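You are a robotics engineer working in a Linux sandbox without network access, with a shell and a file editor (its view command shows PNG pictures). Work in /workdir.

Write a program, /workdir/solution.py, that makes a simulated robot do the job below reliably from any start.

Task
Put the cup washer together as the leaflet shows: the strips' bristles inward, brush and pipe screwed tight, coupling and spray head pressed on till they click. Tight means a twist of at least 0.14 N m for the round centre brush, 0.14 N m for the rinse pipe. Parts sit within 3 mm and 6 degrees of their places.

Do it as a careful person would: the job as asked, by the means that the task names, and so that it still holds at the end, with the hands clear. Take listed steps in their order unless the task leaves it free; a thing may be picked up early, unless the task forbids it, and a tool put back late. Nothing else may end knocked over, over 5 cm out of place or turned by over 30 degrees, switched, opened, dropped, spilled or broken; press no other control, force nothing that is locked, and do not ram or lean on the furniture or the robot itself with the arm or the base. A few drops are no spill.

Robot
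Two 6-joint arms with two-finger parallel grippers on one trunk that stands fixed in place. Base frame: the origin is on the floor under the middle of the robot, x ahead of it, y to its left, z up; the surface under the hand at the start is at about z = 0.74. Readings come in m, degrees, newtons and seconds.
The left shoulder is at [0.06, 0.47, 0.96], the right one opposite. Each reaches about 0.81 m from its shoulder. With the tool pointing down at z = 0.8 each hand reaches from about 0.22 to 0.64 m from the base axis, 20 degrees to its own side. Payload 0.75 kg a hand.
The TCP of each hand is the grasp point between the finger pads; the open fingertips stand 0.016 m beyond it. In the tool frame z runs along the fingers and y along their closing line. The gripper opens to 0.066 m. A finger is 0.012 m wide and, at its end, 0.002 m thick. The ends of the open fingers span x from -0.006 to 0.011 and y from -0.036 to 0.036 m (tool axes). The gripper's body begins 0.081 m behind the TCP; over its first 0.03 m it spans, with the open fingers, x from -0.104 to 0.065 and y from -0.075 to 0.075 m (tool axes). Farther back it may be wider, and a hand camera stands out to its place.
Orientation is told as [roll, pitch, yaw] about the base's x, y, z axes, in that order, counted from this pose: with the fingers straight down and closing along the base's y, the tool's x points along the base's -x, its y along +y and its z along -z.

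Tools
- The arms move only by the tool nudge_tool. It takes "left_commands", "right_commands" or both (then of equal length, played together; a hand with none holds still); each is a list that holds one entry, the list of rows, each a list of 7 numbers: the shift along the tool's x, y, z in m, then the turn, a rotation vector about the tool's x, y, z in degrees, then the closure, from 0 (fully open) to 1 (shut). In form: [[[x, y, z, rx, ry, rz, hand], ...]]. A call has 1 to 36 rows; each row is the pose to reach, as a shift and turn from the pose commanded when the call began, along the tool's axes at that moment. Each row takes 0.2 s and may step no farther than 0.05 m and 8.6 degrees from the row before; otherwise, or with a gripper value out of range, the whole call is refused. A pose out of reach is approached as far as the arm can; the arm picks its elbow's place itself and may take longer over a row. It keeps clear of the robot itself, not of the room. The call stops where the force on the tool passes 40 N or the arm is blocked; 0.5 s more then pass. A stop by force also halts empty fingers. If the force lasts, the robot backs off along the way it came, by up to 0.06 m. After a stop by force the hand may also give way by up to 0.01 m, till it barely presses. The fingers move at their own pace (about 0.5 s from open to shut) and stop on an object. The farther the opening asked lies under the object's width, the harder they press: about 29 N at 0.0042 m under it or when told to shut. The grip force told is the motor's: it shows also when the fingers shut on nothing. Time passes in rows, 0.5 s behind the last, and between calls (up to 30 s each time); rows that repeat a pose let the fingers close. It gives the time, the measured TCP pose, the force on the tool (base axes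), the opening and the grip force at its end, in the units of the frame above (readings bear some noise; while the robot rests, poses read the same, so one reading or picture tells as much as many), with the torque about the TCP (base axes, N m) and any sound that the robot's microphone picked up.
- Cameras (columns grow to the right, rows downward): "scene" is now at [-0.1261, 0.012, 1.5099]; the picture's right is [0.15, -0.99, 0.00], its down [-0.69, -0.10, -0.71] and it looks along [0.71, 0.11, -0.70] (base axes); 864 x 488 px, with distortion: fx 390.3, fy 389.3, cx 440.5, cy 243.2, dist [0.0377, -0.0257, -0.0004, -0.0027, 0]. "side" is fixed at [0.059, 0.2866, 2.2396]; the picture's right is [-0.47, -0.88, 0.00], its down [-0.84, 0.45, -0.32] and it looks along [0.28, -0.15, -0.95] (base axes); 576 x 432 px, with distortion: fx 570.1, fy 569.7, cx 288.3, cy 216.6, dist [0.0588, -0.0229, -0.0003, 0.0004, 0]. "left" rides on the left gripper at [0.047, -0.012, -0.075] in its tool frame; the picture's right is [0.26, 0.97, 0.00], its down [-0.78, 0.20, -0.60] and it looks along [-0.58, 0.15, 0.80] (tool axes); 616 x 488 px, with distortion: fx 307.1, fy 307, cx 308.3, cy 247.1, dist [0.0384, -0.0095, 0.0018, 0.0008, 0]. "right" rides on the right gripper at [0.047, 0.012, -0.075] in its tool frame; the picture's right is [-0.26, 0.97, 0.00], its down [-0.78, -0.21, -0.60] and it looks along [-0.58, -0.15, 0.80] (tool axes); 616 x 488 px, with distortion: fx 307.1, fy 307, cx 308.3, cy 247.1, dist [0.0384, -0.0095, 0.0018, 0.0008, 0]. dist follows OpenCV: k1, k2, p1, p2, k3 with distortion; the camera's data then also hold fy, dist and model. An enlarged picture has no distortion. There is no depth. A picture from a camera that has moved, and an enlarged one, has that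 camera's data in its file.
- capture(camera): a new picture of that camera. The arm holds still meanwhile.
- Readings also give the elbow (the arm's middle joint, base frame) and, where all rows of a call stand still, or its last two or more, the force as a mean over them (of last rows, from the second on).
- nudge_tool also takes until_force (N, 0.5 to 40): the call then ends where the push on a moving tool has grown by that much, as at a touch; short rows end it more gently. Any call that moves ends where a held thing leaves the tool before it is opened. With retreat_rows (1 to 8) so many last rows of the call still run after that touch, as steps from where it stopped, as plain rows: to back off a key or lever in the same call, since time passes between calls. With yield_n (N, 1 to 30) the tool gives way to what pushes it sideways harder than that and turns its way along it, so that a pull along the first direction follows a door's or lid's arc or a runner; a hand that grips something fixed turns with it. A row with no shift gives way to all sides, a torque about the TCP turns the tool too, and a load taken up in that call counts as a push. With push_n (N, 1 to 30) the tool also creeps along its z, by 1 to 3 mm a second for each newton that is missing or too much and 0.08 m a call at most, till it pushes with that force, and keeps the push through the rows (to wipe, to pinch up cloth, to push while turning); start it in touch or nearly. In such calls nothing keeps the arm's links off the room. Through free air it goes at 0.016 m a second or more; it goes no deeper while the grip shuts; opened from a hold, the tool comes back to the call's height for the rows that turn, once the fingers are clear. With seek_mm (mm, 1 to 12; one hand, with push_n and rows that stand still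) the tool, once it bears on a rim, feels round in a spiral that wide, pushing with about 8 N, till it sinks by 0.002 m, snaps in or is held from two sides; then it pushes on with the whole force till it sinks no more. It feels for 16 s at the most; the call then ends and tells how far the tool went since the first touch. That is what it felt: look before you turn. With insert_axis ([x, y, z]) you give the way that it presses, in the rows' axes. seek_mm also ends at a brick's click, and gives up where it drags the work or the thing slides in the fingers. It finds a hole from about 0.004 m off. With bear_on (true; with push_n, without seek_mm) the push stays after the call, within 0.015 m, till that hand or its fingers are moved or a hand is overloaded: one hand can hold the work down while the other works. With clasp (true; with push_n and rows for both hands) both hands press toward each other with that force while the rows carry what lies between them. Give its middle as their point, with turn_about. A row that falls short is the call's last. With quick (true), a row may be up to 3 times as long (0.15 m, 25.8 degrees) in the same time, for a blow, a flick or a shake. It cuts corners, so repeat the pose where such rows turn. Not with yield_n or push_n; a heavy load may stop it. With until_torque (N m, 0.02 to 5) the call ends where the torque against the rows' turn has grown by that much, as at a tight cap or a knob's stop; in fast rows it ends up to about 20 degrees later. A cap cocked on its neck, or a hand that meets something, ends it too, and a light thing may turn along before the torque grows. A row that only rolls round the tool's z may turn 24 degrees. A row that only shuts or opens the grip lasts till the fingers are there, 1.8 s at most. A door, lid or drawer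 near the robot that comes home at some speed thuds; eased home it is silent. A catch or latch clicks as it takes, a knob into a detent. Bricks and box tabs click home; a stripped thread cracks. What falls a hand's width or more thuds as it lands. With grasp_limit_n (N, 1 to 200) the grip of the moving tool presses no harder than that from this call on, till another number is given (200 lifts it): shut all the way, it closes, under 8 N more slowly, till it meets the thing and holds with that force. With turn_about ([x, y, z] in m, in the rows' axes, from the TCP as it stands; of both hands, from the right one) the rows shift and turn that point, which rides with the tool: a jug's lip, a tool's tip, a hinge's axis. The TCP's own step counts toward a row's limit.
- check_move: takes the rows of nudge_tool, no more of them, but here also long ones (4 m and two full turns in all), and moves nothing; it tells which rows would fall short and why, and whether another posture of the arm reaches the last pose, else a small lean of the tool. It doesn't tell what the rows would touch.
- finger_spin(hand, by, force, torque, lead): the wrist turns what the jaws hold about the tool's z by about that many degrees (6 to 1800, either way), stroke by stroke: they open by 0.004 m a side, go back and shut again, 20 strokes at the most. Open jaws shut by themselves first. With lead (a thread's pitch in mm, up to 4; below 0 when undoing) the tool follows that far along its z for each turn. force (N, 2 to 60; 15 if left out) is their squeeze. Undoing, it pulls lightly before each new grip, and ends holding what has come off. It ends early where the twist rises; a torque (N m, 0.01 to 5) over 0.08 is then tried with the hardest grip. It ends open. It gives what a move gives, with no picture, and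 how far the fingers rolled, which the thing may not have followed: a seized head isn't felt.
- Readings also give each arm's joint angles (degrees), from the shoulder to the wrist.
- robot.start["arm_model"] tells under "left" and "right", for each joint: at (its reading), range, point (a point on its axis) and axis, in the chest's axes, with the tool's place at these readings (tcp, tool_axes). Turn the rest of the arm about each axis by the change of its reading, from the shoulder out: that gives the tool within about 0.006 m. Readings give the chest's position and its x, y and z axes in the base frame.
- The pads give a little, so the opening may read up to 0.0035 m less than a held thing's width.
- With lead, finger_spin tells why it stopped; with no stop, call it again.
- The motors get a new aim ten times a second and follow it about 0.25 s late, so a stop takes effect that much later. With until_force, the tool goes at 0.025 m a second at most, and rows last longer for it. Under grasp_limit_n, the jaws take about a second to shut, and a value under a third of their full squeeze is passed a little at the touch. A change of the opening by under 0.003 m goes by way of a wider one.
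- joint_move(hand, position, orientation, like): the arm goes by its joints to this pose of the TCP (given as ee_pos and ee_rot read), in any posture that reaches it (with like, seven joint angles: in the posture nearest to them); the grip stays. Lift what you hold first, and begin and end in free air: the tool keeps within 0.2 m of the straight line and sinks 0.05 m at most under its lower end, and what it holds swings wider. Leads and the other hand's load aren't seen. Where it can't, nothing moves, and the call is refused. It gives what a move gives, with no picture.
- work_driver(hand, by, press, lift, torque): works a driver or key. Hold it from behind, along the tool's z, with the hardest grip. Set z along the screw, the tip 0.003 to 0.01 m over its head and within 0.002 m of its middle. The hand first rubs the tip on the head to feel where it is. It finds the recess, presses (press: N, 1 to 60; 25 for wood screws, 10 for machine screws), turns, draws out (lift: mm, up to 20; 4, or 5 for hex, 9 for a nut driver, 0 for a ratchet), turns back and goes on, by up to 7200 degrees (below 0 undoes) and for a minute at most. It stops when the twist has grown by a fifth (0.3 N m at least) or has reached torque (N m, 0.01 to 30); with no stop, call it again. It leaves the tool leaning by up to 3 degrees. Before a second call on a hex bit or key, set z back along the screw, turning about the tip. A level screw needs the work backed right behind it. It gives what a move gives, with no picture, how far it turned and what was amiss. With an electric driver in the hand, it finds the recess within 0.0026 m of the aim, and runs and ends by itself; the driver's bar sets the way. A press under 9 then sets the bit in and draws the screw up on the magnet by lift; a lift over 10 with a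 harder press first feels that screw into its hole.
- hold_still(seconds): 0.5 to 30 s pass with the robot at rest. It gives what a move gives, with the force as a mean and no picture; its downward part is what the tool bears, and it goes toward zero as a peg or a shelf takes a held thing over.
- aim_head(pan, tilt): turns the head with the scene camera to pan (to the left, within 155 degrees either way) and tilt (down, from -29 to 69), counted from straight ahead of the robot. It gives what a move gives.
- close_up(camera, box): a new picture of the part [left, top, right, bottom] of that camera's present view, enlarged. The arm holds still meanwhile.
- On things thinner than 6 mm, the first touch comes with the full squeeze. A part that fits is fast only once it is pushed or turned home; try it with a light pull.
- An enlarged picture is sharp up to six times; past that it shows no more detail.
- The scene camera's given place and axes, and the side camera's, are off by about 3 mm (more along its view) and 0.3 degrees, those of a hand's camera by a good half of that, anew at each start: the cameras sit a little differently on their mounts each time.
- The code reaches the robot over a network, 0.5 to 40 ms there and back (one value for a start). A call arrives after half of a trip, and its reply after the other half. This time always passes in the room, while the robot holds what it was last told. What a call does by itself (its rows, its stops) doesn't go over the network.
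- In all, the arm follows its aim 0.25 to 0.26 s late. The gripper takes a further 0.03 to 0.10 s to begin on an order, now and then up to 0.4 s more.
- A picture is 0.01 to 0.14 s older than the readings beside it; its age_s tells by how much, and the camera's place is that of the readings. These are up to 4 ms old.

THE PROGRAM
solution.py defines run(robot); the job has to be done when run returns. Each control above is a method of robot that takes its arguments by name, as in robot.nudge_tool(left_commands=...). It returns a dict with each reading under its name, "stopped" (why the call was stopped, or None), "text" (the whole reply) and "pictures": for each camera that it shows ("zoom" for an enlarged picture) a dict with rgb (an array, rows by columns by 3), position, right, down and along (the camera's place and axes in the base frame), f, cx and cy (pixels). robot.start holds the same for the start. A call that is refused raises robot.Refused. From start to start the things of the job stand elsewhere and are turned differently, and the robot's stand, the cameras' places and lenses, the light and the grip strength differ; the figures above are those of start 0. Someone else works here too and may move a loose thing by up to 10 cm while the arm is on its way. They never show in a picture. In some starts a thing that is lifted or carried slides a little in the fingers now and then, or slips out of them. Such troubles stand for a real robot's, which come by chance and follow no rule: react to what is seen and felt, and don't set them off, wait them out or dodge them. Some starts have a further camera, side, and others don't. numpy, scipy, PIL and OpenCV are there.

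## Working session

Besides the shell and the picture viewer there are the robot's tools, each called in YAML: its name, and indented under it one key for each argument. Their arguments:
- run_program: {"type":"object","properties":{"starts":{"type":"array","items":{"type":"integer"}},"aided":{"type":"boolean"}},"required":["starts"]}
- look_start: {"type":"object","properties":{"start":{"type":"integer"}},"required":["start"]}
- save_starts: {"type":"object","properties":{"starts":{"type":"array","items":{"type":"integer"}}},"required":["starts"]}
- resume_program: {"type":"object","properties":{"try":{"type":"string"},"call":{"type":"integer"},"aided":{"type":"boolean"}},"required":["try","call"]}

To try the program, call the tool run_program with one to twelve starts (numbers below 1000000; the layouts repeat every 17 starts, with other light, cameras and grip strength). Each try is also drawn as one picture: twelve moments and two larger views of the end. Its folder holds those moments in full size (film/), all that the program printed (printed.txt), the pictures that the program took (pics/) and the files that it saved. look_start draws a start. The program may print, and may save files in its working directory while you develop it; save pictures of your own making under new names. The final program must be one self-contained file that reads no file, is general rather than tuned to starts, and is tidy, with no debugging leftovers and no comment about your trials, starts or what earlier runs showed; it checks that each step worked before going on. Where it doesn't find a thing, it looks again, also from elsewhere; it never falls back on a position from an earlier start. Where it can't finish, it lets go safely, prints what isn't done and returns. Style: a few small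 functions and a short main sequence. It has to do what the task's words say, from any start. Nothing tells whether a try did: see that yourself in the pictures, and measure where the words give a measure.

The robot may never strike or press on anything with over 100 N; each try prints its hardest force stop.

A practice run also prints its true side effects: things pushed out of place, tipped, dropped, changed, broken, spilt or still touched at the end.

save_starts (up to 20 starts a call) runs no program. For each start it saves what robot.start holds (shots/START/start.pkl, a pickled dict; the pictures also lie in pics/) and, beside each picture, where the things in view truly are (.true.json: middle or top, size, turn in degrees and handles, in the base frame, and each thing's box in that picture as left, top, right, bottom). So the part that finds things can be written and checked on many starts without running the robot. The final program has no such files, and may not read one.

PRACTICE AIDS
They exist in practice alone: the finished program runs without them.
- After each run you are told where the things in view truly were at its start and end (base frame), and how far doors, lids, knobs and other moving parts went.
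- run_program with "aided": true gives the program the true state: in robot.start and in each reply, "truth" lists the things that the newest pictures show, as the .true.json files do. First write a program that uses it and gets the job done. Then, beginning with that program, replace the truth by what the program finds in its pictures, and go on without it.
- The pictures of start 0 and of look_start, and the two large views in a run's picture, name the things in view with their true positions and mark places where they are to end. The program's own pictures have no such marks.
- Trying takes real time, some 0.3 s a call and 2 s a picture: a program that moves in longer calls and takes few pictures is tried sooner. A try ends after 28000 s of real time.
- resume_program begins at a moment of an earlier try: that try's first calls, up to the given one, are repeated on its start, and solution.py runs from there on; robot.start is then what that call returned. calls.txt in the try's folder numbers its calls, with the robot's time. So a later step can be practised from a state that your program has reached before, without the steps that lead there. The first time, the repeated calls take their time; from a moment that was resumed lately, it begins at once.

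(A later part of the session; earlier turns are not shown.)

```bash
cd /workdir && cat dev/00*.py dev/10_geometry.py dev/20_fit.py 2>/dev/null
```

```text
"""Assemble the cup washer as its leaflet shows."""
import itertools
from dataclasses import dataclass

import cv2
import numpy as np
from scipy.spatial import ConvexHull
from scipy.spatial.transform import Rotation

MM = 0.001
TABLE = 0.74
UP = np.array([0.0, 0.0, 1.0])


# ---------------------------------------------------------------- poses (4 x 4 matrices)

def turn(x=0.0, y=0.0, z=0.0):
    """The pose that turns by this rotation vector, in degrees."""
    pose = np.eye(4)
    pose[:3, :3] = cv2.Rodrigues(np.radians(np.array([x, y, z], float)))[0]
    return pose


def shift(x=0.0, y=0.0, z=0.0):
    pose = np.eye(4)
    pose[:3, 3] = x, y, z
    return pose


def inv(pose):
    out = np.eye(4)
    out[:3, :3] = pose[:3, :3].T
    out[:3, 3] = -out[:3, :3] @ pose[:3, 3]
    return out


def apply(pose, points):
    return np.asarray(points) @ pose[:3, :3].T + pose[:3, 3]


def rotvec(pose):
    return Rotation.from_matrix(pose[:3, :3]).as_rotvec(degrees=True)


def twist(step, pivot):
    """The motion that turns by step[3:] degrees about pivot and shifts by step[:3]."""
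    return shift(*(pivot + step[:3])) @ turn(*step[3:]) @ shift(*-pivot)


def gap(start, end, pivot=None):
    """The step, in base axes and about pivot, whose twist leads from one pose to another."""
    pivot, motion = start[:3, 3] if pivot is None else pivot, end @ inv(start)
    return np.r_[apply(motion, pivot) - pivot, rotvec(motion)]


def bearing(vector):
    return np.degrees(np.arctan2(vector[1], vector[0]))


def wrap(angle, period=360.0):
    return (angle + period / 2) % period - period / 2


def norm(vector):
    return np.linalg.norm(vector, axis=-1)


def unit(vector):
    return vector / (norm(vector)[..., None] + 1e-12)


# ---------------------------------------------------------------- shapes, and fitting them to pictures

class Shape:
    """Edges and solids of a thing in its own frame. The builders take millimetres."""

    def __init__(self):
        self.samples = np.zeros((0, 10))
        self.tubes, self.hulls, self.clouds = [], [], []

    def _edge(self, points, tangents, radius, facing):
        for r in sorted({radius, -radius}):
            rows = np.c_[points * MM, tangents, 0 * points + facing, np.full(len(points), r * MM)]
            self.samples = np.vstack([self.samples, rows])
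        return self

    def circle(self, r, z, at=(0, 0), cut=0.0, rounded=False):
        """A level rim with a chamfer or a rounding: cut is above zero for an upper rim, below zero for a lower one."""
        rim = ring_of(24 + 6 * round(r / 4))
        along, facing = np.cross(UP, rim), unit(rim + np.sign(cut) * UP)
        if rounded:
            return self._edge((r - abs(cut)) * rim + (*at, z - cut), along, abs(cut), facing)
        self._edge(r * rim + (*at, z - cut), along, 0, facing * (cut > 0))
        return self._edge((r - abs(cut)) * rim + (*at, z), along, 0, facing * (cut < 0)) if cut else self

    def line(self, start, end, radius=0.0, facing=(0, 0, 0)):
        """A straight edge; with a radius, the outlines of a rod, or of its quarter that faces one way."""
        way = np.subtract(end, start, dtype=float)
        count = int(2 + 2 * np.sqrt(norm(way)))
        points = start + np.outer((np.arange(count) + 0.5) / count, way)
        return self._edge(points, np.tile(unit(way), (count, 1)), radius, unit(np.array(facing, float)))

    def tube(self, r, low, high, at=(0, 0), bore=0.0):
        self.tubes.append(np.array([*at, r, bore, low, high]) * MM)
        self.clouds.append(np.vstack([r * ring_of(24) + (*at, z) for z in (low, high)]) * MM)
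        return self

    def drum(self, r, low, high, at=(0, 0), bore=0.0, top=0.0, foot=0.0, rounded=False):
        """A tube with its outlines and rims; top and foot are the cuts of its rims."""
        self.tube(r - top / 3, low + foot / 3, high - top / 3, at, bore)
        self.line((*at, low + foot + 0.5), (*at, high - top - 0.5), r)
        self.circle(r, low, at, -foot).circle(r, high, at, top, rounded)
        return self.circle(bore, high, at) if bore else self

    def hull(self, corners):
        self.clouds.append(np.array(corners) * MM)
        self.hulls.append(np.unique(ConvexHull(self.clouds[-1]).equations.round(6), axis=0))
        return self

    def box(self, low, high, place=np.eye(4), edges=False):
        corners = apply(place, list(itertools.product(*zip(low, high))))
        for a, b in itertools.combinations(range(8 * edges), 2):
            if a ^ b in (1, 2, 4):
                self.line(corners[a], corners[b])
        return self.hull(corners)

    def outline(self, eye):
        """Points and tangents of all edges as they would be seen from eye, and which of them exist from there."""
        points, tangents, facing, radius = np.split(self.samples, (3, 6, 9), axis=1)
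        across = unit(np.cross(tangents, eye - points))
        toward = np.cross(across, tangents)
        sine = radius / np.maximum(np.abs(((eye - points) * toward).sum(1, keepdims=True)), 2 * np.abs(radius) + 1e-6)
        bulge = radius * (across * np.sqrt(1 - sine ** 2) + toward * sine)
        shown = np.where(radius == 0, unit(eye - points), unit(bulge) - 0.68 * facing)
        return points + bulge, tangents, (shown * facing).sum(1) >= 0

    def hides(self, points, eye):
        """Which points lie behind the solids, seen from eye."""
        way, far = unit(eye - points) + 1e-9, norm(eye - points)
        depth = np.zeros(len(points))
        for x, y, r, bore, low, high in self.tubes:
            ends = np.sort((np.array([low, high]) - points[:, 2:]) / way[:, 2:], 1).clip(0, far[:, None])
            offset, flat = points[:, :2] - (x, y), (way[:, :2] ** 2).sum(1)
            middle = -(offset * way[:, :2]).sum(1) / flat
            for radius, sign in ((r - 0.2 * MM, 1), (bore and bore + 0.2 * MM, -1)):
                half = np.sqrt(np.maximum(middle ** 2 - ((offset ** 2).sum(1) - radius ** 2) / flat, 0))
                depth += sign * (np.minimum(ends[:, 1], middle + half) - np.maximum(ends[:, 0], middle - half)).clip(0)
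        for planes in self.hulls:
            slope = way @ planes[:, :3].T
            cross = -(points @ planes[:, :3].T + planes[:, 3] + 0.1 * MM) / slope
            leave = np.minimum(np.where(slope > 0, cross, np.inf).min(1), far)
            depth += (leave - np.where(slope < 0, cross, 0).max(1).clip(0)).clip(0)
        return depth > 1.2 * MM

    def distance(self, points):
        """About how far the points are from the solids; below zero inside."""
        nearest = np.full(points.shape[:-1], np.inf)
        for x, y, r, bore, low, high in self.tubes:
            radial = norm(points[..., :2] - (x, y))
            sideways = np.maximum(radial - r, bore - radial if bore else -1)
            nearest = np.minimum(nearest, np.maximum(sideways, np.maximum(low - points[..., 2], points[..., 2] - high)))
        for planes in self.hulls:
            nearest = np.minimum(nearest, (points @ planes[:, :3].T + planes[:, 3]).max(-1))
        return nearest


def ring_of(count):
    angles = np.linspace(0, 2 * np.pi, count, endpoint=False)
    return np.c_[np.cos(angles), np.sin(angles), 0 * angles]


class View:
    """An enlarged picture, its camera's pose (x right, y down, z along) and the (shape, pose) pairs in the way."""

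    def __init__(self, picture):
        self.f, self.centre = picture["f"], np.array([picture["cx"], picture["cy"]])
        self.rgb = np.ascontiguousarray(picture["rgb"], np.uint8)
        self.size = np.array(self.rgb.shape[1::-1])
        self.pose = shift(*picture["position"])
        self.pose[:3, :3] = Rotation.from_matrix(np.c_[picture["right"], picture["down"], picture["along"]]).as_matrix()
        self.hand, self._blurred = None, {}

    def project(self, points):
        local = apply(inv(self.pose), points)
        return self.f * local[..., :2] / np.maximum(local[..., 2:], 1e-3) + self.centre

    def slopes(self, points):
        """How the pixels of the points change as these move."""
        local = apply(inv(self.pose), points)[:, :, None]
        return (self.pose[:3, :2].T - local[:, :2] / local[:, 2:] * self.pose[:3, 2]) * self.f / local[:, 2:]

    def on_plane(self, pixels, z):
        flat = (np.asarray(pixels, float) - self.centre) / self.f
        rays, eye = flat @ self.pose[:3, :2].T + self.pose[:3, 2], self.pose[:3, 3]
        return eye + rays * (z - eye[2]) / np.minimum(rays[..., 2:], -1e-3)

    def frames(self, pixels, margin=5):
        return ((pixels > margin) & (pixels < self.size - 1 - margin)).all(-1)

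    def shows(self, points, bodies=()):
        """Which points are in the picture and hidden neither by the bodies nor by the camera's own hand."""
        seen = self.frames(self.project(points))
        for shape, pose in (*bodies, *([(self.hand[0], self.pose @ self.hand[1])] if self.hand else [])):
            seen[seen] = ~shape.hides(apply(inv(pose), points[seen]), apply(inv(pose), self.pose[:3, 3]))
        return seen

    def silhouette(self, shape, pose, shrink=1):
        mask = np.zeros(self.size[::-1] // shrink, np.uint8)
        for cloud in shape.clouds:
            pixels = np.clip(self.project(apply(pose, cloud)) / shrink, -9999, 9999)
            cv2.fillConvexPoly(mask, cv2.convexHull(pixels.round().astype(np.int32)), 1)
        return mask

    def colours(self, pixels, blur=0.7):
        if blur not in self._blurred:
            self._blurred[blur] = cv2.GaussianBlur(self.rgb.astype(np.float32), (0, 0), blur)
        return sample(self._blurred[blur], pixels)

    def contrast(self, pixels, normals, blur):
        """How sharply the colour changes across the normals, between 0 and 1."""
        reach = normals * max(blur, 0.8)
        a, b = self.colours(pixels + reach, blur), self.colours(pixels - reach, blur)
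        step = norm(a - b) / np.sqrt(norm(a + b) + 60)
        return step / (step + 1.0)


def sample(image, pixels):
    """The image's values at a table of pixels."""
    return cv2.remap(image, pixels.astype(np.float32), None, cv2.INTER_LINEAR, borderMode=cv2.BORDER_REPLICATE)


def visible_edges(shape, pose, view, others=()):
    """Places, pixels and picture normals of the shape's edges that the view shows."""
    points, tangents, keep = shape.outline(apply(inv(pose), view.pose[:3, 3]))
    points, tangents = apply(pose, points), tangents @ pose[:3, :3].T
    keep[keep] = view.shows(points[keep], ((shape, pose), *others))
    pixels = view.project(points[keep])
    along = unit(view.project(points[keep] + tangents[keep] * 1e-4) - pixels)
    return points[keep], pixels, along[:, ::-1] * (1, -1)


def edge_offsets(view, pixels, normals, spread):
    """How far along its normal each edge is found in the picture, and with what weight."""
    blur = float(np.clip(round(spread / 3), 0.7, 2))
    steps = np.arange(-2.5 * spread - 1.5, 2.5 * spread + 1.6, blur * 0.7)
    rows = pixels[:, None] + steps[:, None] * normals[:, None]
    side = normals[:, None, ::-1] * (1.5, -1.5) * blur
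    power = sum(view.contrast(rows + k * side, normals[:, None], blur) for k in (-1, 0, 1)) / 3
    before, here, after = power[:, :-2], power[:, 1:-1], power[:, 2:]
    peaks = steps[1:-1] + (steps[1] - steps[0]) * (after - before) / (2 * np.maximum(2 * here - before - after, 1e-6))
    weight = ((here > before) & (here >= after)) * here ** 3 * np.exp(-0.5 * (peaks / spread) ** 2)
    total = weight.sum(1)
    return (weight * peaks).sum(1) / (total + 1e-9), total / (total + 0.015)


def doubt_of(sigmas, axes=np.eye(3)):
    """The covariance of a step that is uncertain by so many millimetres along and degrees about the axes."""
    basis = np.kron(np.eye(2), axes)
    return basis * np.maximum(np.multiply(sigmas, [MM] * 3 + [1] * 3), 1e-6) ** 2 @ basis.T


def repivot(doubt, offset):
    """The covariance of a step, told about a pivot that lies elsewhere by offset."""
    change = np.eye(6)
    change[:3, 3:] = np.radians(np.cross(np.eye(3), offset)).T
    return change @ doubt @ change.T


@dataclass
class Fit:
    pose: np.ndarray
    share: float  # of the visible edges that were found
    doubt: np.ndarray


def fit(shape, pose, view, doubt, pivot, others=(), prior=None, spreads=(8, 6, 4, 3, 2, 1.5, 1.5)):
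    """Move the shape till its edges lie on those in the view; doubt tells how far, about pivot, it may be from prior."""
    prior = pose if prior is None else prior
    state, stiffness = gap(prior, pose, pivot), np.linalg.inv(doubt)
    for spread in spreads:
        points, pixels, normals = visible_edges(shape, pose, view, others)
        if len(points) == 0:
            return Fit(prior, 0.0, doubt)
        offsets, found = edge_offsets(view, pixels, normals, spread)
        slope = np.einsum("ni,nij->nj", normals, view.slopes(points))
        jacobian = np.c_[slope, np.radians(np.cross(points - pivot - state[:3], slope))]
        weight = found / (1 + (offsets / spread) ** 2) / (spread ** 2 * (1 + len(points) / 60))
        matrix = stiffness + jacobian.T @ (jacobian * weight[:, None])
        state = state + np.linalg.solve(matrix, jacobian.T @ (offsets * weight) - stiffness @ state)
        pose = twist(state, pivot) @ prior
    return Fit(pose, (found * (np.abs(offsets) < spread)).sum() / max(len(points), 30), np.linalg.inv(matrix))


def best_shifts(view, pixels, normals, reach):
    """The two shifts in the picture, up to reach pixels, at which some edges match best."""
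    pick = np.linspace(0, len(pixels) - 1, min(len(pixels), 200)).astype(int)
    steps = np.linspace(-reach, reach, 41)
    grid, blur = np.stack(np.meshgrid(steps, steps), -1).reshape(-1, 2), 2.0 if reach > 30 else 1.0
    spots = pixels[pick] + grid[:, None]
    across = view.contrast(spots, normals[pick][None], blur)
    along = view.contrast(spots, normals[pick][None, :, ::-1] * (1, -1), blur)
    score = ((across - 0.7 * along) * view.frames(spots)).mean(1)
    best = grid[score.argmax()]
    return best, grid[np.where(norm(grid - best) < 8, -1, score).argmax()]


def search(shape, prior, view, doubt, pivot, others=()):
    """Fit a shape from its prior pose and, unless that finds most edges, from other likely poses too."""
    fits, points = [fit(shape, prior, view, doubt, pivot, others)], visible_edges(shape, prior, view, others)[0]
    if fits[0].share < 0.75 and len(points) > 10:
        middle = points.mean(0)
        local, slopes, ray = repivot(doubt, middle - pivot), view.slopes(middle[None])[0], unit(middle - view.pose[:3, 3])
        blur, roll = slopes @ local[:3, :3] @ slopes.T + 4 * np.eye(2), np.sqrt(ray @ local[3:, 3:] @ ray)
        for angle in (0, -0.7 * roll, 0.7 * roll) if roll > 1.5 else (0,):
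            rolled = twist(np.r_[0, 0, 0, angle * ray], middle) @ prior
            _, pixels, normals = visible_edges(shape, rolled, view, others)
            for step in best_shifts(view, pixels, normals, 15 + 1.5 * np.sqrt(blur.max())) if len(pixels) else ():
                guess = twist(local[:, :3] @ slopes.T @ np.linalg.solve(blur, step), middle) @ rolled
                fits.append(fit(shape, guess, view, doubt, pivot, others, prior))
    return max(fits, key=lambda result: result.share)
```

```bash
cd /workdir && cat dev/25_shapes.py dev/30_kin.py dev/40_arm.py dev/45_rig.py
```

```text
# ---------------------------------------------------------------- the washer, its parts and the hand

POT, CAGE, SIEVE, STUD, NIPPLE = (-66, 0), (26, -54), (118, -52), (74, 0), (120.2, 54.2)
DECK = 34


def washer_shape():
    shape = Shape().box((-146.8, -78.8, 7), (146.8, 78.8, DECK - 1.2))
    corners = np.array([(-143.3, -75.3, 0), (143.3, -75.3, 0), (143.3, 75.3, 0), (-143.3, 75.3, 0)])
    for (z, sign), k in itertools.product(((10.5, -1), (29, 1)), range(4)):
        shape.line(corners[k - 1] + z * UP, corners[k] + z * UP, 4.7, unit(corners[k - 1] + corners[k]) + sign * UP)
    shape.drum(64, DECK, 154, POT, 60).circle(11, 40, POT)
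    shape.drum(15.5, DECK, 46.3, CAGE, 12.5, 0.8, rounded=True).drum(18.5, DECK, 42.2, SIEVE, 15.6, 0.8, rounded=True)
    shape.drum(12.8, DECK, 46, STUD).drum(4.5, 46, 59.3, STUD, top=1.2)
    shape.drum(12.8, DECK, 39.8, NIPPLE).drum(7.1, 40, 58, NIPPLE, top=1.3)
    for k, side in itertools.product(range(4), (1, -1)):
        rib = [(56, 12.9), (50, 12.9), (50, 9.5), (47, 9.5), (47, 16), (56, 16)]
        rib = apply(shift(*POT, 152) @ turn(z=45 + 90 * k), [(x, side * y, 0) for x, y in rib])
        for a in (0, 3, 4):
            shape.line(rib[a], rib[a + 1])
    return shape


def pipe_on(shape, at=(0, 0), z=0):
    return shape.drum(13, z, z + 22, at).drum(7, z + 22, z + 125, at, top=1.4)


def rest_shape():
    shape = Shape().drum(12.8, 0, 18, bore=8.4, top=0.5)
    for k in range(4):
        shape.box((12, -3.5, 0), (45.6, 3.5, 6.5), turn(z=90 * k), edges=True)
    return shape


def hand_shape(opening):
    """The fingers, in the tool's frame."""
    shape = Shape()
    for side in (1, -1):
        shape.hull([(x, side * (y + opening / 2 / MM), z) for z, xs, ys in
                    ((17, (0, 8), (0, 2)), (-52, (-28, 29), (3, 28)), (-81, (-20, 20), (3, 28))) for x in xs for y in ys])
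    return shape


WASHER, WASHER_WITH_PIPE = washer_shape(), pipe_on(washer_shape(), STUD, 46)
TABLE_TOP = Shape().box((-2000, -2000, -50), (2000, 2000, 0)), shift(z=TABLE)
BODY_BOXES = (((-30, -75, -108), (30, 75, -81)), ((30, -22, -100), (66, 22, -72)),
              ((-104, -24, -150), (-55, 24, -100)), ((-30, -32, -235), (30, 32, -120)))
SHAPES = {
    "cage": Shape().drum(12, 0, 38, top=0.6, foot=1.3).circle(10.3, 38),
    "sieve": Shape().drum(15, 0, 5).drum(6, 5, 28, top=1.4),
    "coupling": Shape().drum(14, 0, 22, foot=0.5).drum(11, 22, 32).drum(5.8, 33.8, 56, bore=3.9),
    "brush": Shape().tube(26, 16, 110).drum(9, 0, 14).line((0, 0, 113), (0, 0, 122), 9).drum(13, 123, 151, top=0.5),
    "strip": Shape().box((-3.1, -11.9, 0), (3.1, 11.9, 140), edges=True).hull([(x, y * side, z) for x, y in ((3, 6.5), (20, 9)) for side in (1, -1) for z in (14, 114)]),
    "ring": Shape().drum(68, 0, 34, bore=47, top=6.5, rounded=True),
    "pipe": pipe_on(Shape()),
    "sleeve": Shape().drum(12, 0, 26, bore=7.7),
    "rest": rest_shape(),
    "head": Shape().drum(12, 0, 22, top=7, foot=0.5, rounded=True),
}


# ---------------------------------------------------------------- the arms' kinematics

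SHOULDER = {"left": np.array([0.06, 0.47, 0.96]), "right": np.array([0.06, -0.47, 0.96])}
UPPER, FORE, HAND, CRANK = 0.3059, 0.3, 0.1997, 11.31
DOWN = turn(y=180)
LOWEST, HIGHEST = np.array([-170, -95, 30, -120, 15, -168]), np.array([170, 66, 165, 120, 121, 168])
STIFFNESS = np.array([75, 265, 227, 56, 100, 60])  # N m per radian
DRAG = np.array([0.23, 0.6, 0.42, 0.1, 0.15, 0.22])  # degrees that a joint trails for its friction
WEIGHTS = np.array([[0, 0, 0], [3.5, 2.3, 0], [0, 2.3, 1.35], [0, 0, 0.42], [0, 0, 0.47], [0, 0, 0]])  # N m of level links


def chain(side, q):
    """The frames after each of the six joints, and that of the TCP."""
    links = (shift(*SHOULDER[side]) @ turn(z=q[0]), turn(y=q[1] + CRANK), shift(z=UPPER) @ turn(y=q[2] - CRANK),
             turn(z=q[3]), shift(z=FORE) @ turn(y=q[4]), turn(z=q[5]), shift(z=HAND))
    return list(itertools.accumulate(links, np.matmul))


def forward(side, q):
    return chain(side, q)[-1]


def inverse(side, pose):
    """Joint angles (degrees, elbow up) for a TCP pose or an array of them; too far gives a straight elbow."""
    x, y, z = np.moveaxis(pose[..., :3, 3] - HAND * pose[..., :3, 2] - SHOULDER[side], -1, 0)
    far = np.minimum(np.sqrt(x * x + y * y + z * z), UPPER + FORE - 1e-6)
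    inner = np.arccos(np.clip((UPPER ** 2 + far ** 2 - FORE ** 2) / (2 * UPPER * far), -1, 1))
    bend = np.arccos(np.clip((far ** 2 - UPPER ** 2 - FORE ** 2) / (2 * UPPER * FORE), -1, 1))
    heading, lean = np.arctan2(y, x), np.arctan2(np.hypot(x, y), z) - inner
    forearm = Rotation.from_euler("ZY", np.stack([heading, lean + bend], -1)).as_matrix()
    rest = np.swapaxes(forearm, -1, -2) @ pose[..., :3, :3]
    angles = (heading, lean, bend, np.arctan2(rest[..., 1, 2], rest[..., 0, 2]),
              np.arccos(np.clip(rest[..., 2, 2], -1, 1)), np.arctan2(rest[..., 2, 1], -rest[..., 2, 0]))
    return np.degrees(np.stack(angles, -1)) + (0, -CRANK, CRANK, 0, 0, 0)


def leeway(side, pose):
    """How many degrees the joints keep from their limits; below zero the pose is out of reach."""
    q = inverse(side, pose)
    return np.minimum(q - LOWEST, HIGHEST - q).min(-1)


def give(side, q, push):
    """By how many degrees the joints yield to the arm's weight while the TCP pushes with this force."""
    *frames, tcp = chain(side, q)
    axes = np.array([frame[:3, k] for frame, k in zip(frames, (2, 1, 1, 2, 1, 2))])
    levers = axes @ np.cross(UP, [frames[1][:3, 2], frames[2][:3, 2], tcp[:3, 2]]).T
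    torques = np.cross(axes, tcp[:3, 3] - np.array(frames)[:, :3, 3]) @ push - (levers * WEIGHTS).sum(1)
    return np.degrees(torques / STIFFNESS)


def pose_read(reply, side):
    pose = shift(*reply[side + "_ee_pos"])
    pose[:3, :3] = Rotation.from_euler("xyz", reply[side + "_ee_rot"], degrees=True).as_matrix()
    return pose @ DOWN


def tool_at(point, heading, tilt):
    """The TCP pose whose fingers close level and lean by tilt toward heading."""
    return shift(*point) @ turn(z=heading) @ turn(y=180 - tilt)


# ---------------------------------------------------------------- moving an arm

OPENING = 0.066


class Trouble(Exception):
    """A step did not work."""


class Arm:
    """One soft arm. Its poses are true ones: the readings plus the joints' estimated offsets."""

    def __init__(self, robot, side):
        self.robot, self.side = robot, side
        self.offset, self.bias, self.closure, self.clicked = np.zeros(6), np.zeros(6), 0.0, False
        self.home = tool_at((0.28, np.copysign(0.55, SHOULDER[side][1]), 1.08), np.copysign(20, SHOULDER[side][1]), 0)
        self.note(robot.start)
        self.aim = self.read + give(side, self.read, np.zeros(3))

    def note(self, reply):
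        self.reply, self.read = reply, inverse(self.side, pose_read(reply, self.side))
        self.width, self.force = reply[self.side + "_gripper_width"], np.array(reply[self.side + "_contact_force"])
        self.clicked = self.clicked or "snap" in reply["text"]

    @property
    def pose(self):
        return forward(self.side, self.read + self.offset)

    def reset(self, pose):
        """Go to a pose by the joints, after which the commanded pose is known exactly."""
        angles = Rotation.from_matrix((pose @ DOWN)[:3, :3]).as_euler("xyz", degrees=True)
        self.note(self.robot.joint_move(hand=self.side, position=pose[:3, 3].tolist(), orientation=angles.tolist()))
        self.aim = inverse(self.side, pose)

    def send(self, aims, **options):
        """Play commanded joint angles as rows, with rows between where the steps are too long."""
        rows = []
        for before, aim in zip([self.aim, *aims], aims):
            poses = [forward(self.side, q) for q in np.linspace(before, aim, 13 if norm(aim - before) > 9 else 2)]
            steps = np.array([gap(a, b) for a, b in zip(poses, poses[1:])])
            count = max(norm(steps[:, :3]).max() / 0.046, norm(steps[:, 3:]).max() / 8.2) * len(steps)
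            rows += list(np.linspace(before, aim, int(count) + 2)[1:])
        for first in range(0, len(rows), 36):
            steps = [inv(forward(self.side, self.aim)) @ forward(self.side, q) for q in rows[first:first + 36]]
            commands = [[[*step[:3, 3].tolist(), *rotvec(step).tolist(), self.closure] for step in steps]]
            self.note(self.robot.nudge_tool(**{self.side + "_commands": commands}, **options))
            self.aim = rows[first:first + 36][-1]
            if self.reply["stopped"]:
                self.aim = self.read
                return

    def follow(self, path, pushes=None, free=True):
        """Lead the joints along a path of true angles, aiming ahead by what weight, push and friction take.

        In free air, what they fall short teaches the bias.
        """
        path, aims = np.array(path) - self.offset, []
        pushes = np.zeros((len(path), 3)) if pushes is None else pushes
        for before, q, push in zip([self.read, *path], path, pushes):
            way, rest = np.clip((q - before) / 0.1, -1, 1), q + give(self.side, q, push) + self.bias
            aims.append(rest + DRAG * way)
        self.send(aims + [aims[-1]] * 2 + [rest])
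        if free and not self.reply["stopped"]:
            self.bias += 0.4 * np.clip(path[-1] - self.read, -1, 1) * np.abs(way)

    def track(self, goal, step=0.012):
        """The joint angles along the straight way to a pose."""
        start, way = self.pose, gap(self.pose, goal)
        count = int(max(norm(way[:3]) / step, norm(way[3:]) / 6)) + 1
        return [inverse(self.side, twist(way * (k + 1) / count, start[:3, 3]) @ start) for k in range(count)]

    def line(self, goal, step=0.012, free=True):
        self.follow(self.track(goal, step), free=free)

    def settle(self, goal, within=0.0012, tries=3):
        """Go to a pose, and again while the hand ends too far from it."""
        for _ in range(tries):
            self.line(goal)
            if norm(gap(self.pose, goal)[:3]) < within:
                return

    def press(self, force, aside=(0, 0)):
        """Push down with this force from where the hand stands."""
        self.follow([self.read + self.offset] * 2, np.tile((*aside, -force), (2, 1)), free=False)

    def grip(self, opening):
        self.closure = float(np.clip(1 - opening / OPENING, 0, 1))
        self.send([self.aim] * 3)


# ---------------------------------------------------------------- cameras and calibration

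LOCKED = 0.45
BLOCKS = {"left": [1, 1, 1.5, 3, 3, 3], "right": [1, 1, 1.5, 3, 3, 3],
          "left camera": [0.001] * 3 + [0.2] * 3, "right camera": [0.001] * 3 + [0.2] * 3,
          "scene camera": [0.003, 0.003, 0.005, 0.3, 0.3, 0.3], "washer": [0, 0, 0.0003, 0, 0, 0]}


class Rig:
    """The cameras, with a Kalman filter for the joints' offsets, the cameras' mounts and the washer's place."""

    def __init__(self, robot, arms):
        self.robot, self.arms = robot, arms
        self.state, self.covariance = np.zeros((len(BLOCKS), 6)), np.diag(np.ravel(list(BLOCKS.values())) ** 2)
        self.lenses = {name: View(robot.start["pictures"][name]) for name in ("left", "right", "scene")}
        self.shape = WASHER
        self.mounts = {side: inv(pose_read(robot.start, side)) @ self.lenses[side].pose for side in arms}

    @property
    def washer(self):
        return shift(z=TABLE) @ shift(*self.state[-1, :3]) @ turn(*self.state[-1, 3:])

    def doubt(self, distance):
        """Allow for the washer to have slid by about this much."""
        self.covariance[-6:, -6:] += np.diag([distance, distance, 0, 0, 0, 300 * distance]) ** 2

    def place_washer(self, pose):
        self.state[-1, [0, 1, 5]] = *pose[:2, 3], bearing(pose[:3, 0])
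        self.doubt(0.01)

    def true_camera(self, name, given, state):
        block = dict(zip(BLOCKS, state))
        if name in self.arms:
            read = self.arms[name].read
            given = forward(name, read + block[name]) @ inv(forward(name, read)) @ given
        return given @ twist(block[name + " camera"], np.zeros(3))

    def camera_in_hand(self, side):
        return self.mounts[side] @ twist(dict(zip(BLOCKS, self.state))[side + " camera"], np.zeros(3))

    def look(self, name, points=None, least=0.25):
        """An enlarged picture of some points, or of all that the camera sees."""
        lens = self.lenses[name]
        if name in self.arms:
            lens.pose = self.arms[name].pose @ self.mounts[name]
        middle, half = lens.size / 2, lens.size / 2
        if points is not None:
            pixels = lens.project(points).clip(0, lens.size)
            half = half * np.clip((np.ptp(pixels, axis=0) / lens.size).max(), least, 1)
            middle = np.clip((pixels.min(0) + pixels.max(0)) / 2, half, lens.size - half)
        box = np.r_[middle - half, middle + half].round().astype(int).tolist()
        view = View(self.robot.close_up(camera=name, box=box)["pictures"]["zoom"])
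        view.name, view.given = name, view.pose
        view.pose = lens.pose = self.true_camera(name, view.given, self.state)
        if name in self.arms:
            view.hand = hand_shape(self.arms[name].width), inv(self.mounts[name])
        return view

    def expect(self, view):
        """How the washer's pose in the view, as a step about the camera, depends on the filter's state."""
        def seen(state):
            washer = shift(z=TABLE) @ shift(*state[-1, :3]) @ turn(*state[-1, 3:])
            return view.pose @ inv(self.true_camera(view.name, view.given, state)) @ washer
        steps = 1e-4 * np.eye(self.state.size).reshape(-1, *self.state.shape)
        return np.array([gap(self.washer, seen(self.state + step), view.pose[:3, 3]) for step in steps]).T / 1e-4

    def lock(self, view, others=()):
        """Fit the washer in a view, learn from it and set the view's pose by it; view.doubt is about the camera."""
        eye, slopes = view.pose[:3, 3], self.expect(view)
        wobble = doubt_of([0.8] * 3 + [0.25] * 3) * (1 if view.name in self.arms else 0.02)
        expected = slopes @ self.covariance @ slopes.T + wobble
        found = search(self.shape, self.washer, view, 2.25 * np.diag(np.diag(expected)), eye, others)
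        view.doubt = expected
        if found.share > LOCKED:
            gain = self.covariance @ slopes.T @ np.linalg.inv(expected + found.doubt)
            self.state += (gain @ gap(self.washer, found.pose, eye)).reshape(self.state.shape)
            self.covariance -= gain @ slopes @ self.covariance
            self.arms["left"].offset, self.arms["right"].offset = self.state[:2]
            view.pose, view.doubt = self.washer @ inv(found.pose) @ view.pose, found.doubt
        return found.share


def find_washer(view):
    """The washer's pose from its blue outline in a view of the whole table, or None."""
    red, green, blue = np.moveaxis(cv2.resize(view.rgb, view.size // 3, interpolation=cv2.INTER_AREA).astype(int), -1, 0)
    mask = cv2.morphologyEx(((blue > 1.45 * red + 4) & (blue > green)).astype(np.uint8), cv2.MORPH_OPEN, np.ones((3, 3)))
    count, labels, stats, middles = cv2.connectedComponentsWithStats(mask)
    if count < 2:
        return None
    largest = 1 + stats[1:, cv2.CC_STAT_AREA].argmax()
    mask, guesses = labels == largest, []
    middle = view.on_plane(3 * middles[largest], TABLE + 0.05)
    for yaw in range(0, 360, 10):
        pose = shift(*middle[:2], TABLE) @ turn(z=yaw)
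        drawn = np.argwhere(view.silhouette(WASHER, pose, 3))
        if len(drawn):
            pose = shift(*(middle - view.on_plane(3 * drawn.mean(0)[::-1], TABLE + 0.05))) @ pose
            drawn = view.silhouette(WASHER, pose, 3) > 0
            guesses.append(((drawn & mask).sum() / (drawn | mask).sum(), pose))
    guesses = sorted(guesses, key=lambda guess: -guess[0])[:4]
    fits = [fit(WASHER, pose, view, doubt_of([20, 20, 0, 0, 0, 8]), pose[:3, 3], spreads=(9, 9, 6, 6, 4, 3, 2, 1.5)) for _, pose in guesses]
    best = max(fits, key=lambda result: result.share, default=None)
    return best.pose if best and best.share > 0.3 else None
```

```bash
cd /workdir && cat dev/50_plan.py dev/60_skills.py
```

```text
# ---------------------------------------------------------------- choosing grasps

ALOFT = TABLE + 0.23
REACH = 0.596


@dataclass
class Kind:
    """How a kind of part is held and where it goes, in millimetres."""
    width: float  # between the fingers
    tips: float  # height of the fingertips on the part
    seat: tuple  # its foot in the washer's frame, when it is set down
    mouth: float  # how far above that it begins to slide in
    home: float = 0  # how much deeper it is pressed or screwed
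    folds: int = 24  # how often it looks the same in one turn
    pull: float = 0  # how far it must be drawn out of its stand
    shaft: float = 0  # how far it must come straight down before its mouth


KINDS = {
    "cage": Kind(24, 19, (*CAGE, 34), 12),
    "sieve": Kind(12, 11.5, (*SIEVE, 34), 8),
    "coupling": Kind(28, 4, (*NIPPLE, 41), 17, home=1),
    "brush": Kind(26, 128, (*POT, 46), 10.5, home=6, pull=16, shaft=100),
    "strip": Kind(24, 123, (*POT, 34), 118, folds=1, pull=20),
    "ring": Kind(21, 12, (*POT, 146), 8, shaft=20),
    "pipe": Kind(14, 85, (*STUD, 52), 7, home=6, pull=16),
    "sleeve": Kind(24, 6, (*STUD, 68), 103),
    "rest": Kind(26, 3.5, (*STUD, 94), 77, folds=4),
    "head": Kind(24, 3.5, (*STUD, 160), 11, home=3),
}


class Part:
    def __init__(self, name, channel=0):
        self.name, self.kind, self.shape = name, KINDS[name], SHAPES[name]
        self.seat = shift(*MM * np.array(self.kind.seat))
        if name == "strip":
            self.seat = self.seat @ turn(z=45 + 90 * channel) @ shift(x=0.0542) @ turn(z=180)
        self.pose, self.placed = None, False
        self.spins = np.array([turn(z=360 * k / self.kind.folds) for k in range(self.kind.folds)])

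    def grasps(self):
        """The TCP poses on the part, each with its tilt and the width that it spans."""
        headings = {"strip": (0, 90, 180, 270), "rest": (45,), "ring": (90, 270)}.get(self.name, (0,))
        at = (0.058 if self.name == "ring" else 0, 0, self.kind.tips * MM)
        for heading, tilt in itertools.product(headings, range(-50, 61, 10)):
            width = 6 if self.name == "strip" and heading % 180 else self.kind.width
            yield pinch(at, heading, tilt), tilt, width * MM


def pinch(point, heading, tilt):
    """The TCP pose whose pads lie on the vertical through a point, with their lowest corner as high as the point."""
    pose = tool_at(point, heading, tilt) @ shift(-0.003, 0, -0.007)
    return shift(z=point[2] - apply(pose, [(0, 0, 0.016), (0.008, 0, 0.016)])[:, 2].min()) @ pose


def block_points(low, high):
    """Points about a centimetre apart on the faces of a box (millimetres)."""
    points = np.array(list(itertools.product(*(np.linspace(a, b, int(2 + (b - a) / 14)) for a, b in zip(low, high)))))
    return points[((points == low) | (points == high)).any(1)]


BODY = MM * np.vstack([block_points(*corners) for corners in BODY_BOXES])


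def hand_points(opening):
    """Points on the hand in the tool's frame, and the margin that each is to keep."""
    tips = [(0, 0, 16), (8, 0, 16), (0, 2, 16), (8, 2, 16)]
    finger = np.linspace(tips, [(-28, 3, -52), (29, 3, -52), (-28, 28, -52), (29, 28, -52)], 10).reshape(-1, 3) * MM
    points = np.vstack([finger + (0, opening / 2, 0), finger * (1, -1, 1) - (0, opening / 2, 0), BODY])
    return points, np.interp(points[:, 2], (-0.08, 0.016), (0.008, 0.0018))


def clearance(poses, points, margins, bodies):
    """By how many times their margins (up to three) the points keep off the bodies, for each pose."""
    points = points @ np.swapaxes(poses[:, :3, :3], 1, 2) + poses[:, None, :3, 3]
    nearest = np.full(points.shape[:2], 1.0)
    for shape, pose in bodies:
        cloud = apply(pose, np.vstack(shape.clouds))
        close = ((points > cloud.min(0) - 0.025) & (points < cloud.max(0) + 0.025)).all(-1)
        if close.any():
            nearest[close] = np.minimum(nearest[close], shape.distance(apply(inv(pose), points[close])))
    return np.minimum(nearest / margins, 3).min(1)


def raised(side, poses, height):
    """The poses so much higher, and drawn toward the shoulder as far as the arm's length demands."""
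    poses = shift(z=height) @ poses
    wrist = poses[..., :3, 3] - HAND * poses[..., :3, 2] - SHOULDER[side]
    share = np.sqrt(REACH ** 2 - wrist[..., 2:] ** 2) / norm(wrist[..., :2])[..., None]
    poses[..., :2, 3] -= wrist[..., :2] * (1 - np.minimum(share, 1))
    return poses


def heights(pose, load):
    """The steps of height from a pose to where the hand, with a load that hangs so far below it, clears everything."""
    climb = max(ALOFT + load - pose[2, 3], 0.02)
    return np.linspace(0, climb, int(climb / 0.025) + 2)


def comfort(side, poses, straight, opening, bodies, load=0.0):
    """How good it is to come down to each pose, straight for the last stretch; -inf where it can't be done."""
    slack = np.minimum(leeway(side, poses), leeway(side, shift(z=straight) @ poses))
    room, able = np.full(len(poses), 3.0), slack > 0
    for height in heights(poses[0], load):
        if able.any():
            above = raised(side, poses[able], height)
            room[able] = np.minimum(room[able], clearance(above, *hand_points(opening), bodies)) * (leeway(side, above) > 0)
            able &= room > 1
    return np.where(able, np.minimum(slack, 15) / 5 + room - np.abs(inverse(side, poses)[:, 3]) / 60, -np.inf)


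# ---------------------------------------------------------------- picking and placing

GAPE = 0.016


class Cell:
    """The robot and all that is known of the things on the table."""

    def __init__(self, robot):
        self.robot = robot
        self.arms = {side: Arm(robot, side) for side in SHOULDER}
        self.rig = Rig(robot, self.arms)
        self.parts = [Part(name, k) for name in KINDS for k in range(4 if name == "strip" else 1)]
        self.stands = []

    def other(self, arm):
        return next(other for other in self.arms.values() if other is not arm)

    def bodies(self, but=None):
        """The parts and stands as (shape, pose) pairs."""
        poses = [self.rig.washer @ part.seat if part.placed else part.pose for part in self.parts]
        return [(part.shape, pose) for part, pose in zip(self.parts, poses) if part is not but and pose is not None] + self.stands

    def obstacles(self, but=None):
        return [TABLE_TOP, (WASHER, self.rig.washer), *self.bodies(but)]


@dataclass
class Hold:
    """A part in a hand: grasp is the TCP's pose on the part, spin the part's turn in its seat."""
    arm: Arm
    part: Part
    grasp: np.ndarray
    width: float
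    spin: np.ndarray

    @property
    def pose(self):
        return self.arm.pose @ inv(self.grasp)

    def doubt(self, hand):
        """How the part may have moved in the fingers, about the TCP."""
        skew = 3 if self.part.name == "ring" else 1
        return doubt_of([2.5, 1.5, 2.5, skew, 2, 1.5], hand[:3, :3])

    def bodies(self):
        """The part and the hand around it, as they hide things from other cameras."""
        hand = hand_shape(self.arm.width)
        for corners in BODY_BOXES:
            hand.box(*corners)
        return [(self.part.shape, self.pose), (hand, self.arm.pose)]


def choose_hold(cell, part, goal, depth, sides=tuple(SHOULDER)):
    """The best way for one hand to take the part and bring it down on goal, and the part's pose to match; or None."""
    options, obstacles = [], cell.obstacles(part)
    for side, (grasp, tilt, width) in itertools.product(sides, part.grasps()):
        pick = comfort(side, part.pose @ part.spins @ grasp, part.kind.pull * MM + 0.02, width + GAPE, obstacles, grasp[2, 3])
        if pick.max() > -np.inf:
            place = comfort(side, goal @ part.spins @ grasp, depth + 0.015, width + GAPE / 2, obstacles, grasp[2, 3])
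            hold = Hold(cell.arms[side], part, grasp, width, part.spins[place.argmax()])
            options.append((pick.max() + place.max() - abs(tilt - 10) / 12, hold, part.pose @ part.spins[pick.argmax()]))
    score, hold, pose = max(options, key=lambda option: option[0], default=(-np.inf, None, None))
    if score == -np.inf:
        return None
    part.pose = pose
    return hold


def rise(arm, load=0.0):
    arm.follow([inverse(arm.side, raised(arm.side, arm.pose, height)) for height in heights(arm.pose, load)[1:]])


def swing(arm, goal):
    """The joint angles that lead to a pose, on a way that sinks no lower than its ends."""
    floor, end = min(arm.pose[2, 3], goal[2, 3]), inverse(arm.side, goal)
    start = arm.read + arm.offset
    poses = [forward(arm.side, q) for q in np.linspace(start, end, int(np.abs(end - start).max() / 15) + 2)[1:]]
    return [inverse(arm.side, raised(arm.side, pose, max(floor - pose[2, 3], 0))) for pose in poses]


def come_over(arm, goal, load=0.0):
    """Swing over a pose and come down to it."""
    top, *descent = [raised(arm.side, goal, height) for height in heights(goal, load)[::-1]]
    arm.follow(swing(arm, top) + [inverse(arm.side, pose) for pose in descent])


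def park(arm):
    if arm.pose[2, 3] < ALOFT - 0.005:
        rise(arm)
    arm.follow(swing(arm, arm.home))


def around(shape, pose, margin):
    cloud = apply(pose, np.vstack(shape.clouds))
    return np.vstack([cloud + margin * step for step in ring_of(4)])


def spot(cell, hold, reach):
    """Find the loose part anew with the hand's camera, about reach millimetres from where it was thought to be."""
    part, arm = hold.part, hold.arm
    view = cell.rig.look(arm.side, around(part.shape, part.pose, reach * MM + 0.01), least=0.5)
    lean, middle = 1.5 if part.kind.pull else 0.2, apply(part.pose, (0, 0, part.kind.tips * MM))
    doubt = doubt_of([reach, reach, 2, lean, lean, 4 * (part.kind.folds < 24)])
    found = search(part.shape, part.pose, view, doubt, middle, cell.obstacles(part)[1:])
    note("spot", view, part, found.pose, found.share)
    if found.share < 0.3:
        raise Trouble(f"the {part.name} is not where it was seen")
    part.pose = found.pose


def take(cell, hold):
    arm, part = hold.arm, hold.part
    arm.closure = 1 - (hold.width + GAPE) / OPENING
    top = np.vstack(part.shape.clouds)[:, 2].max() - part.kind.tips * MM
    come_over(arm, raised(arm.side, part.pose @ hold.grasp, top + 0.02))
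    spot(cell, hold, 10)
    arm.settle(shift(z=top + 0.002) @ part.pose @ hold.grasp, 0.002)
    spot(cell, hold, 3)
    arm.settle(part.pose @ hold.grasp, 0.0016)
    hold.grasp = inv(part.pose) @ arm.pose
    arm.grip(0)
    note("width", arm.width, hold.width)
    if abs(arm.width + 0.0015 - hold.width) > 0.004:
        raise Trouble(f"the fingers missed the {part.name}")


def pick(cell, hold):
    arm, part = hold.arm, hold.part
    take(cell, hold)
    arm.line(shift(z=part.kind.pull * MM + 0.015) @ arm.pose, 0.008)
    part.pose = None
    rise(arm, hold.grasp[2, 3])


def watch(cell, hold):
    """Bring the other hand to where its camera sees the held part and its seat from the side."""
    arm, rig, foot = cell.other(hold.arm), cell.rig, hold.pose[:3, 3]
    lens, (held, hand), options = rig.lenses[arm.side], hold.bodies(), []
    sightline = bearing(foot - (hold.arm.pose @ rig.mounts[hold.arm.side])[:3, 3])
    for aside, distance, tilt in itertools.product(range(-45, 46, 15), (0.28, 0.36), (10, 25, 40)):
        heading = bearing(foot - SHOULDER[arm.side]) + aside
        pose = tool_at((*foot[:2], ALOFT + 0.03), heading, 0) @ shift(x=distance) @ turn(y=-tilt)
        apart = norm(apply(hold.arm.pose, np.outer((0, -0.1, -0.2), UP))[:, None] - apply(pose, np.outer((0, -0.1), UP))).min()
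        if leeway(arm.side, pose) > 3 and apart > 0.24 and pose[0, 3] > 0.16:
            lens.pose = pose @ rig.mounts[arm.side]
            part_edges = visible_edges(*held, lens, [hand, (rig.shape, rig.washer), *cell.bodies()])[0]
            seat_edges = visible_edges(rig.shape, rig.washer, lens, [held, hand, *cell.bodies()])[0]
            seen = np.sqrt(len(part_edges) * (norm(seat_edges - foot) < 0.05).sum())
            options.append((seen * abs(np.sin(np.radians(heading - sightline))) * (1 + tilt / 200) / distance ** 0.5, pose))
    if options:
        arm.closure = 0
        arm.follow(swing(arm, max(options, key=lambda option: option[0])[1]))


def sight(cell, hold):
    """Measure the held part against the washer, with the cameras of both hands and of the head. Returns its pose."""
    arm, part, rig = hold.arm, hold.part, cell.rig
    near = rig.look(arm.side, np.vstack([around(part.shape, shift(z=z) @ hold.pose, 0.04) for z in (0, -0.03)]), least=0.6)
    hand = near.pose @ inv(rig.camera_in_hand(arm.side))
    found = search(part.shape, hand @ inv(hold.grasp), near, hold.doubt(hand), hand[:3, 3])
    note("held", near, part, found.pose, found.share, hand @ inv(hold.grasp))
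    if found.share < 0.25:
        raise Trouble(f"the {part.name} is not seen in the fingers")
    in_camera = inv(near.pose) @ found.pose
    share = rig.lock(near, [(part.shape, found.pose), *cell.bodies()])
    note("lock", near, part, near.pose @ in_camera, share, rig.washer, part.seat)
    on_washer, camera, pivot = inv(rig.washer) @ near.pose @ in_camera, inv(rig.washer) @ near.pose, hand[:3, 3]
    doubt = 4 * (found.doubt + repivot(near.doubt, pivot - near.pose[:3, 3])) + doubt_of([0.4] * 3 + [0.2] * 3)
    for name, least in ((cell.other(arm).side, 0.25), ("scene", 0.17)):
        view, (held, fingers) = rig.look(name, around(part.shape, hold.pose, 0.05), least), hold.bodies()
        share = rig.lock(view, [held, fingers, *cell.bodies()])
        note("far", view, part, rig.washer @ on_washer, share, rig.washer, part.seat, fingers[1], arm.width)
        if share > LOCKED:
            found = search(part.shape, rig.washer @ on_washer, view, doubt, pivot, [fingers, (rig.shape, rig.washer), *cell.bodies()])
            note("both", view, part, found.pose, found.share, rig.washer, part.seat, fingers[1], arm.width, rig.washer @ on_washer)
            if found.share > 0.45:
                on_washer, doubt = inv(rig.washer) @ found.pose, found.doubt + doubt_of([0.3] * 3 + [0.1] * 3)
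    hold.grasp = inv(on_washer) @ camera @ inv(rig.camera_in_hand(arm.side))
    note("=", part, rig.washer @ on_washer)
    return rig.washer @ on_washer


def line_up(cell, hold, height):
    """Hover with the part so high over its seat. Returns the hand's pose that would seat it."""
    for _ in range(3):
        pose = sight(cell, hold)
        seated = cell.rig.washer @ hold.part.seat @ hold.spin @ inv(pose) @ hold.arm.pose
        error = gap(pose, shift(z=height) @ cell.rig.washer @ hold.part.seat @ hold.spin)
        hold.arm.settle(shift(z=height) @ seated, 0.0009, 4)
        if norm(error[:3]) < 0.004 and norm(error[3:]) < 1.5:
            break
    return seated


def enter(hold, seated):
    """Lower the part gently into the mouth of its seat. Tells whether it went in."""
    arm, mouth = hold.arm, hold.part.kind.mouth * MM
    arm.line(shift(z=mouth - 0.011) @ seated, 0.002, free=False)
    note("entered", gap(shift(z=mouth) @ seated, arm.pose), arm.force)
    return arm.pose[2, 3] - seated[2, 3] < mouth - 0.004


def insert(cell, hold):
    """Bring the held part over its seat, line it up and slide it in. Returns the hand's pose that seats it."""
    arm, part = hold.arm, hold.part
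    mouth, shaft = part.kind.mouth * MM, part.kind.shaft * MM
    come_over(arm, shift(z=mouth + shaft + 0.012) @ cell.rig.washer @ part.seat @ hold.spin @ hold.grasp, hold.grasp[2, 3])
    watch(cell, hold)
    if shaft:
        line_up(cell, hold, mouth + shaft + 0.012)
        arm.line(shift(z=-shaft) @ arm.pose)
    for attempt in range(22):
        if attempt % 2 == 0:
            aim = line_up(cell, hold, mouth + 0.003)
        seated = shift(*0.0006 * np.sqrt(max(attempt - 2, 0)) * turn(z=137.5 * attempt)[:3, 0]) @ aim
        if attempt:
            arm.settle(shift(z=mouth + 0.003) @ seated, 0.0009)
        if enter(hold, seated):
            break
        arm.line(shift(z=mouth + 0.003) @ seated, free=False)
    else:
        raise Trouble(f"the {part.name} does not go in")
    seated = shift(*(arm.pose - seated)[:2, 3]) @ seated
    arm.line(shift(z=-0.002) @ seated, 0.006, free=False)
    note("down", gap(seated, arm.pose), arm.force)
    return seated


def release(hold):
    hold.arm.press(0)
    hold.arm.grip(hold.width + GAPE / 2)
```

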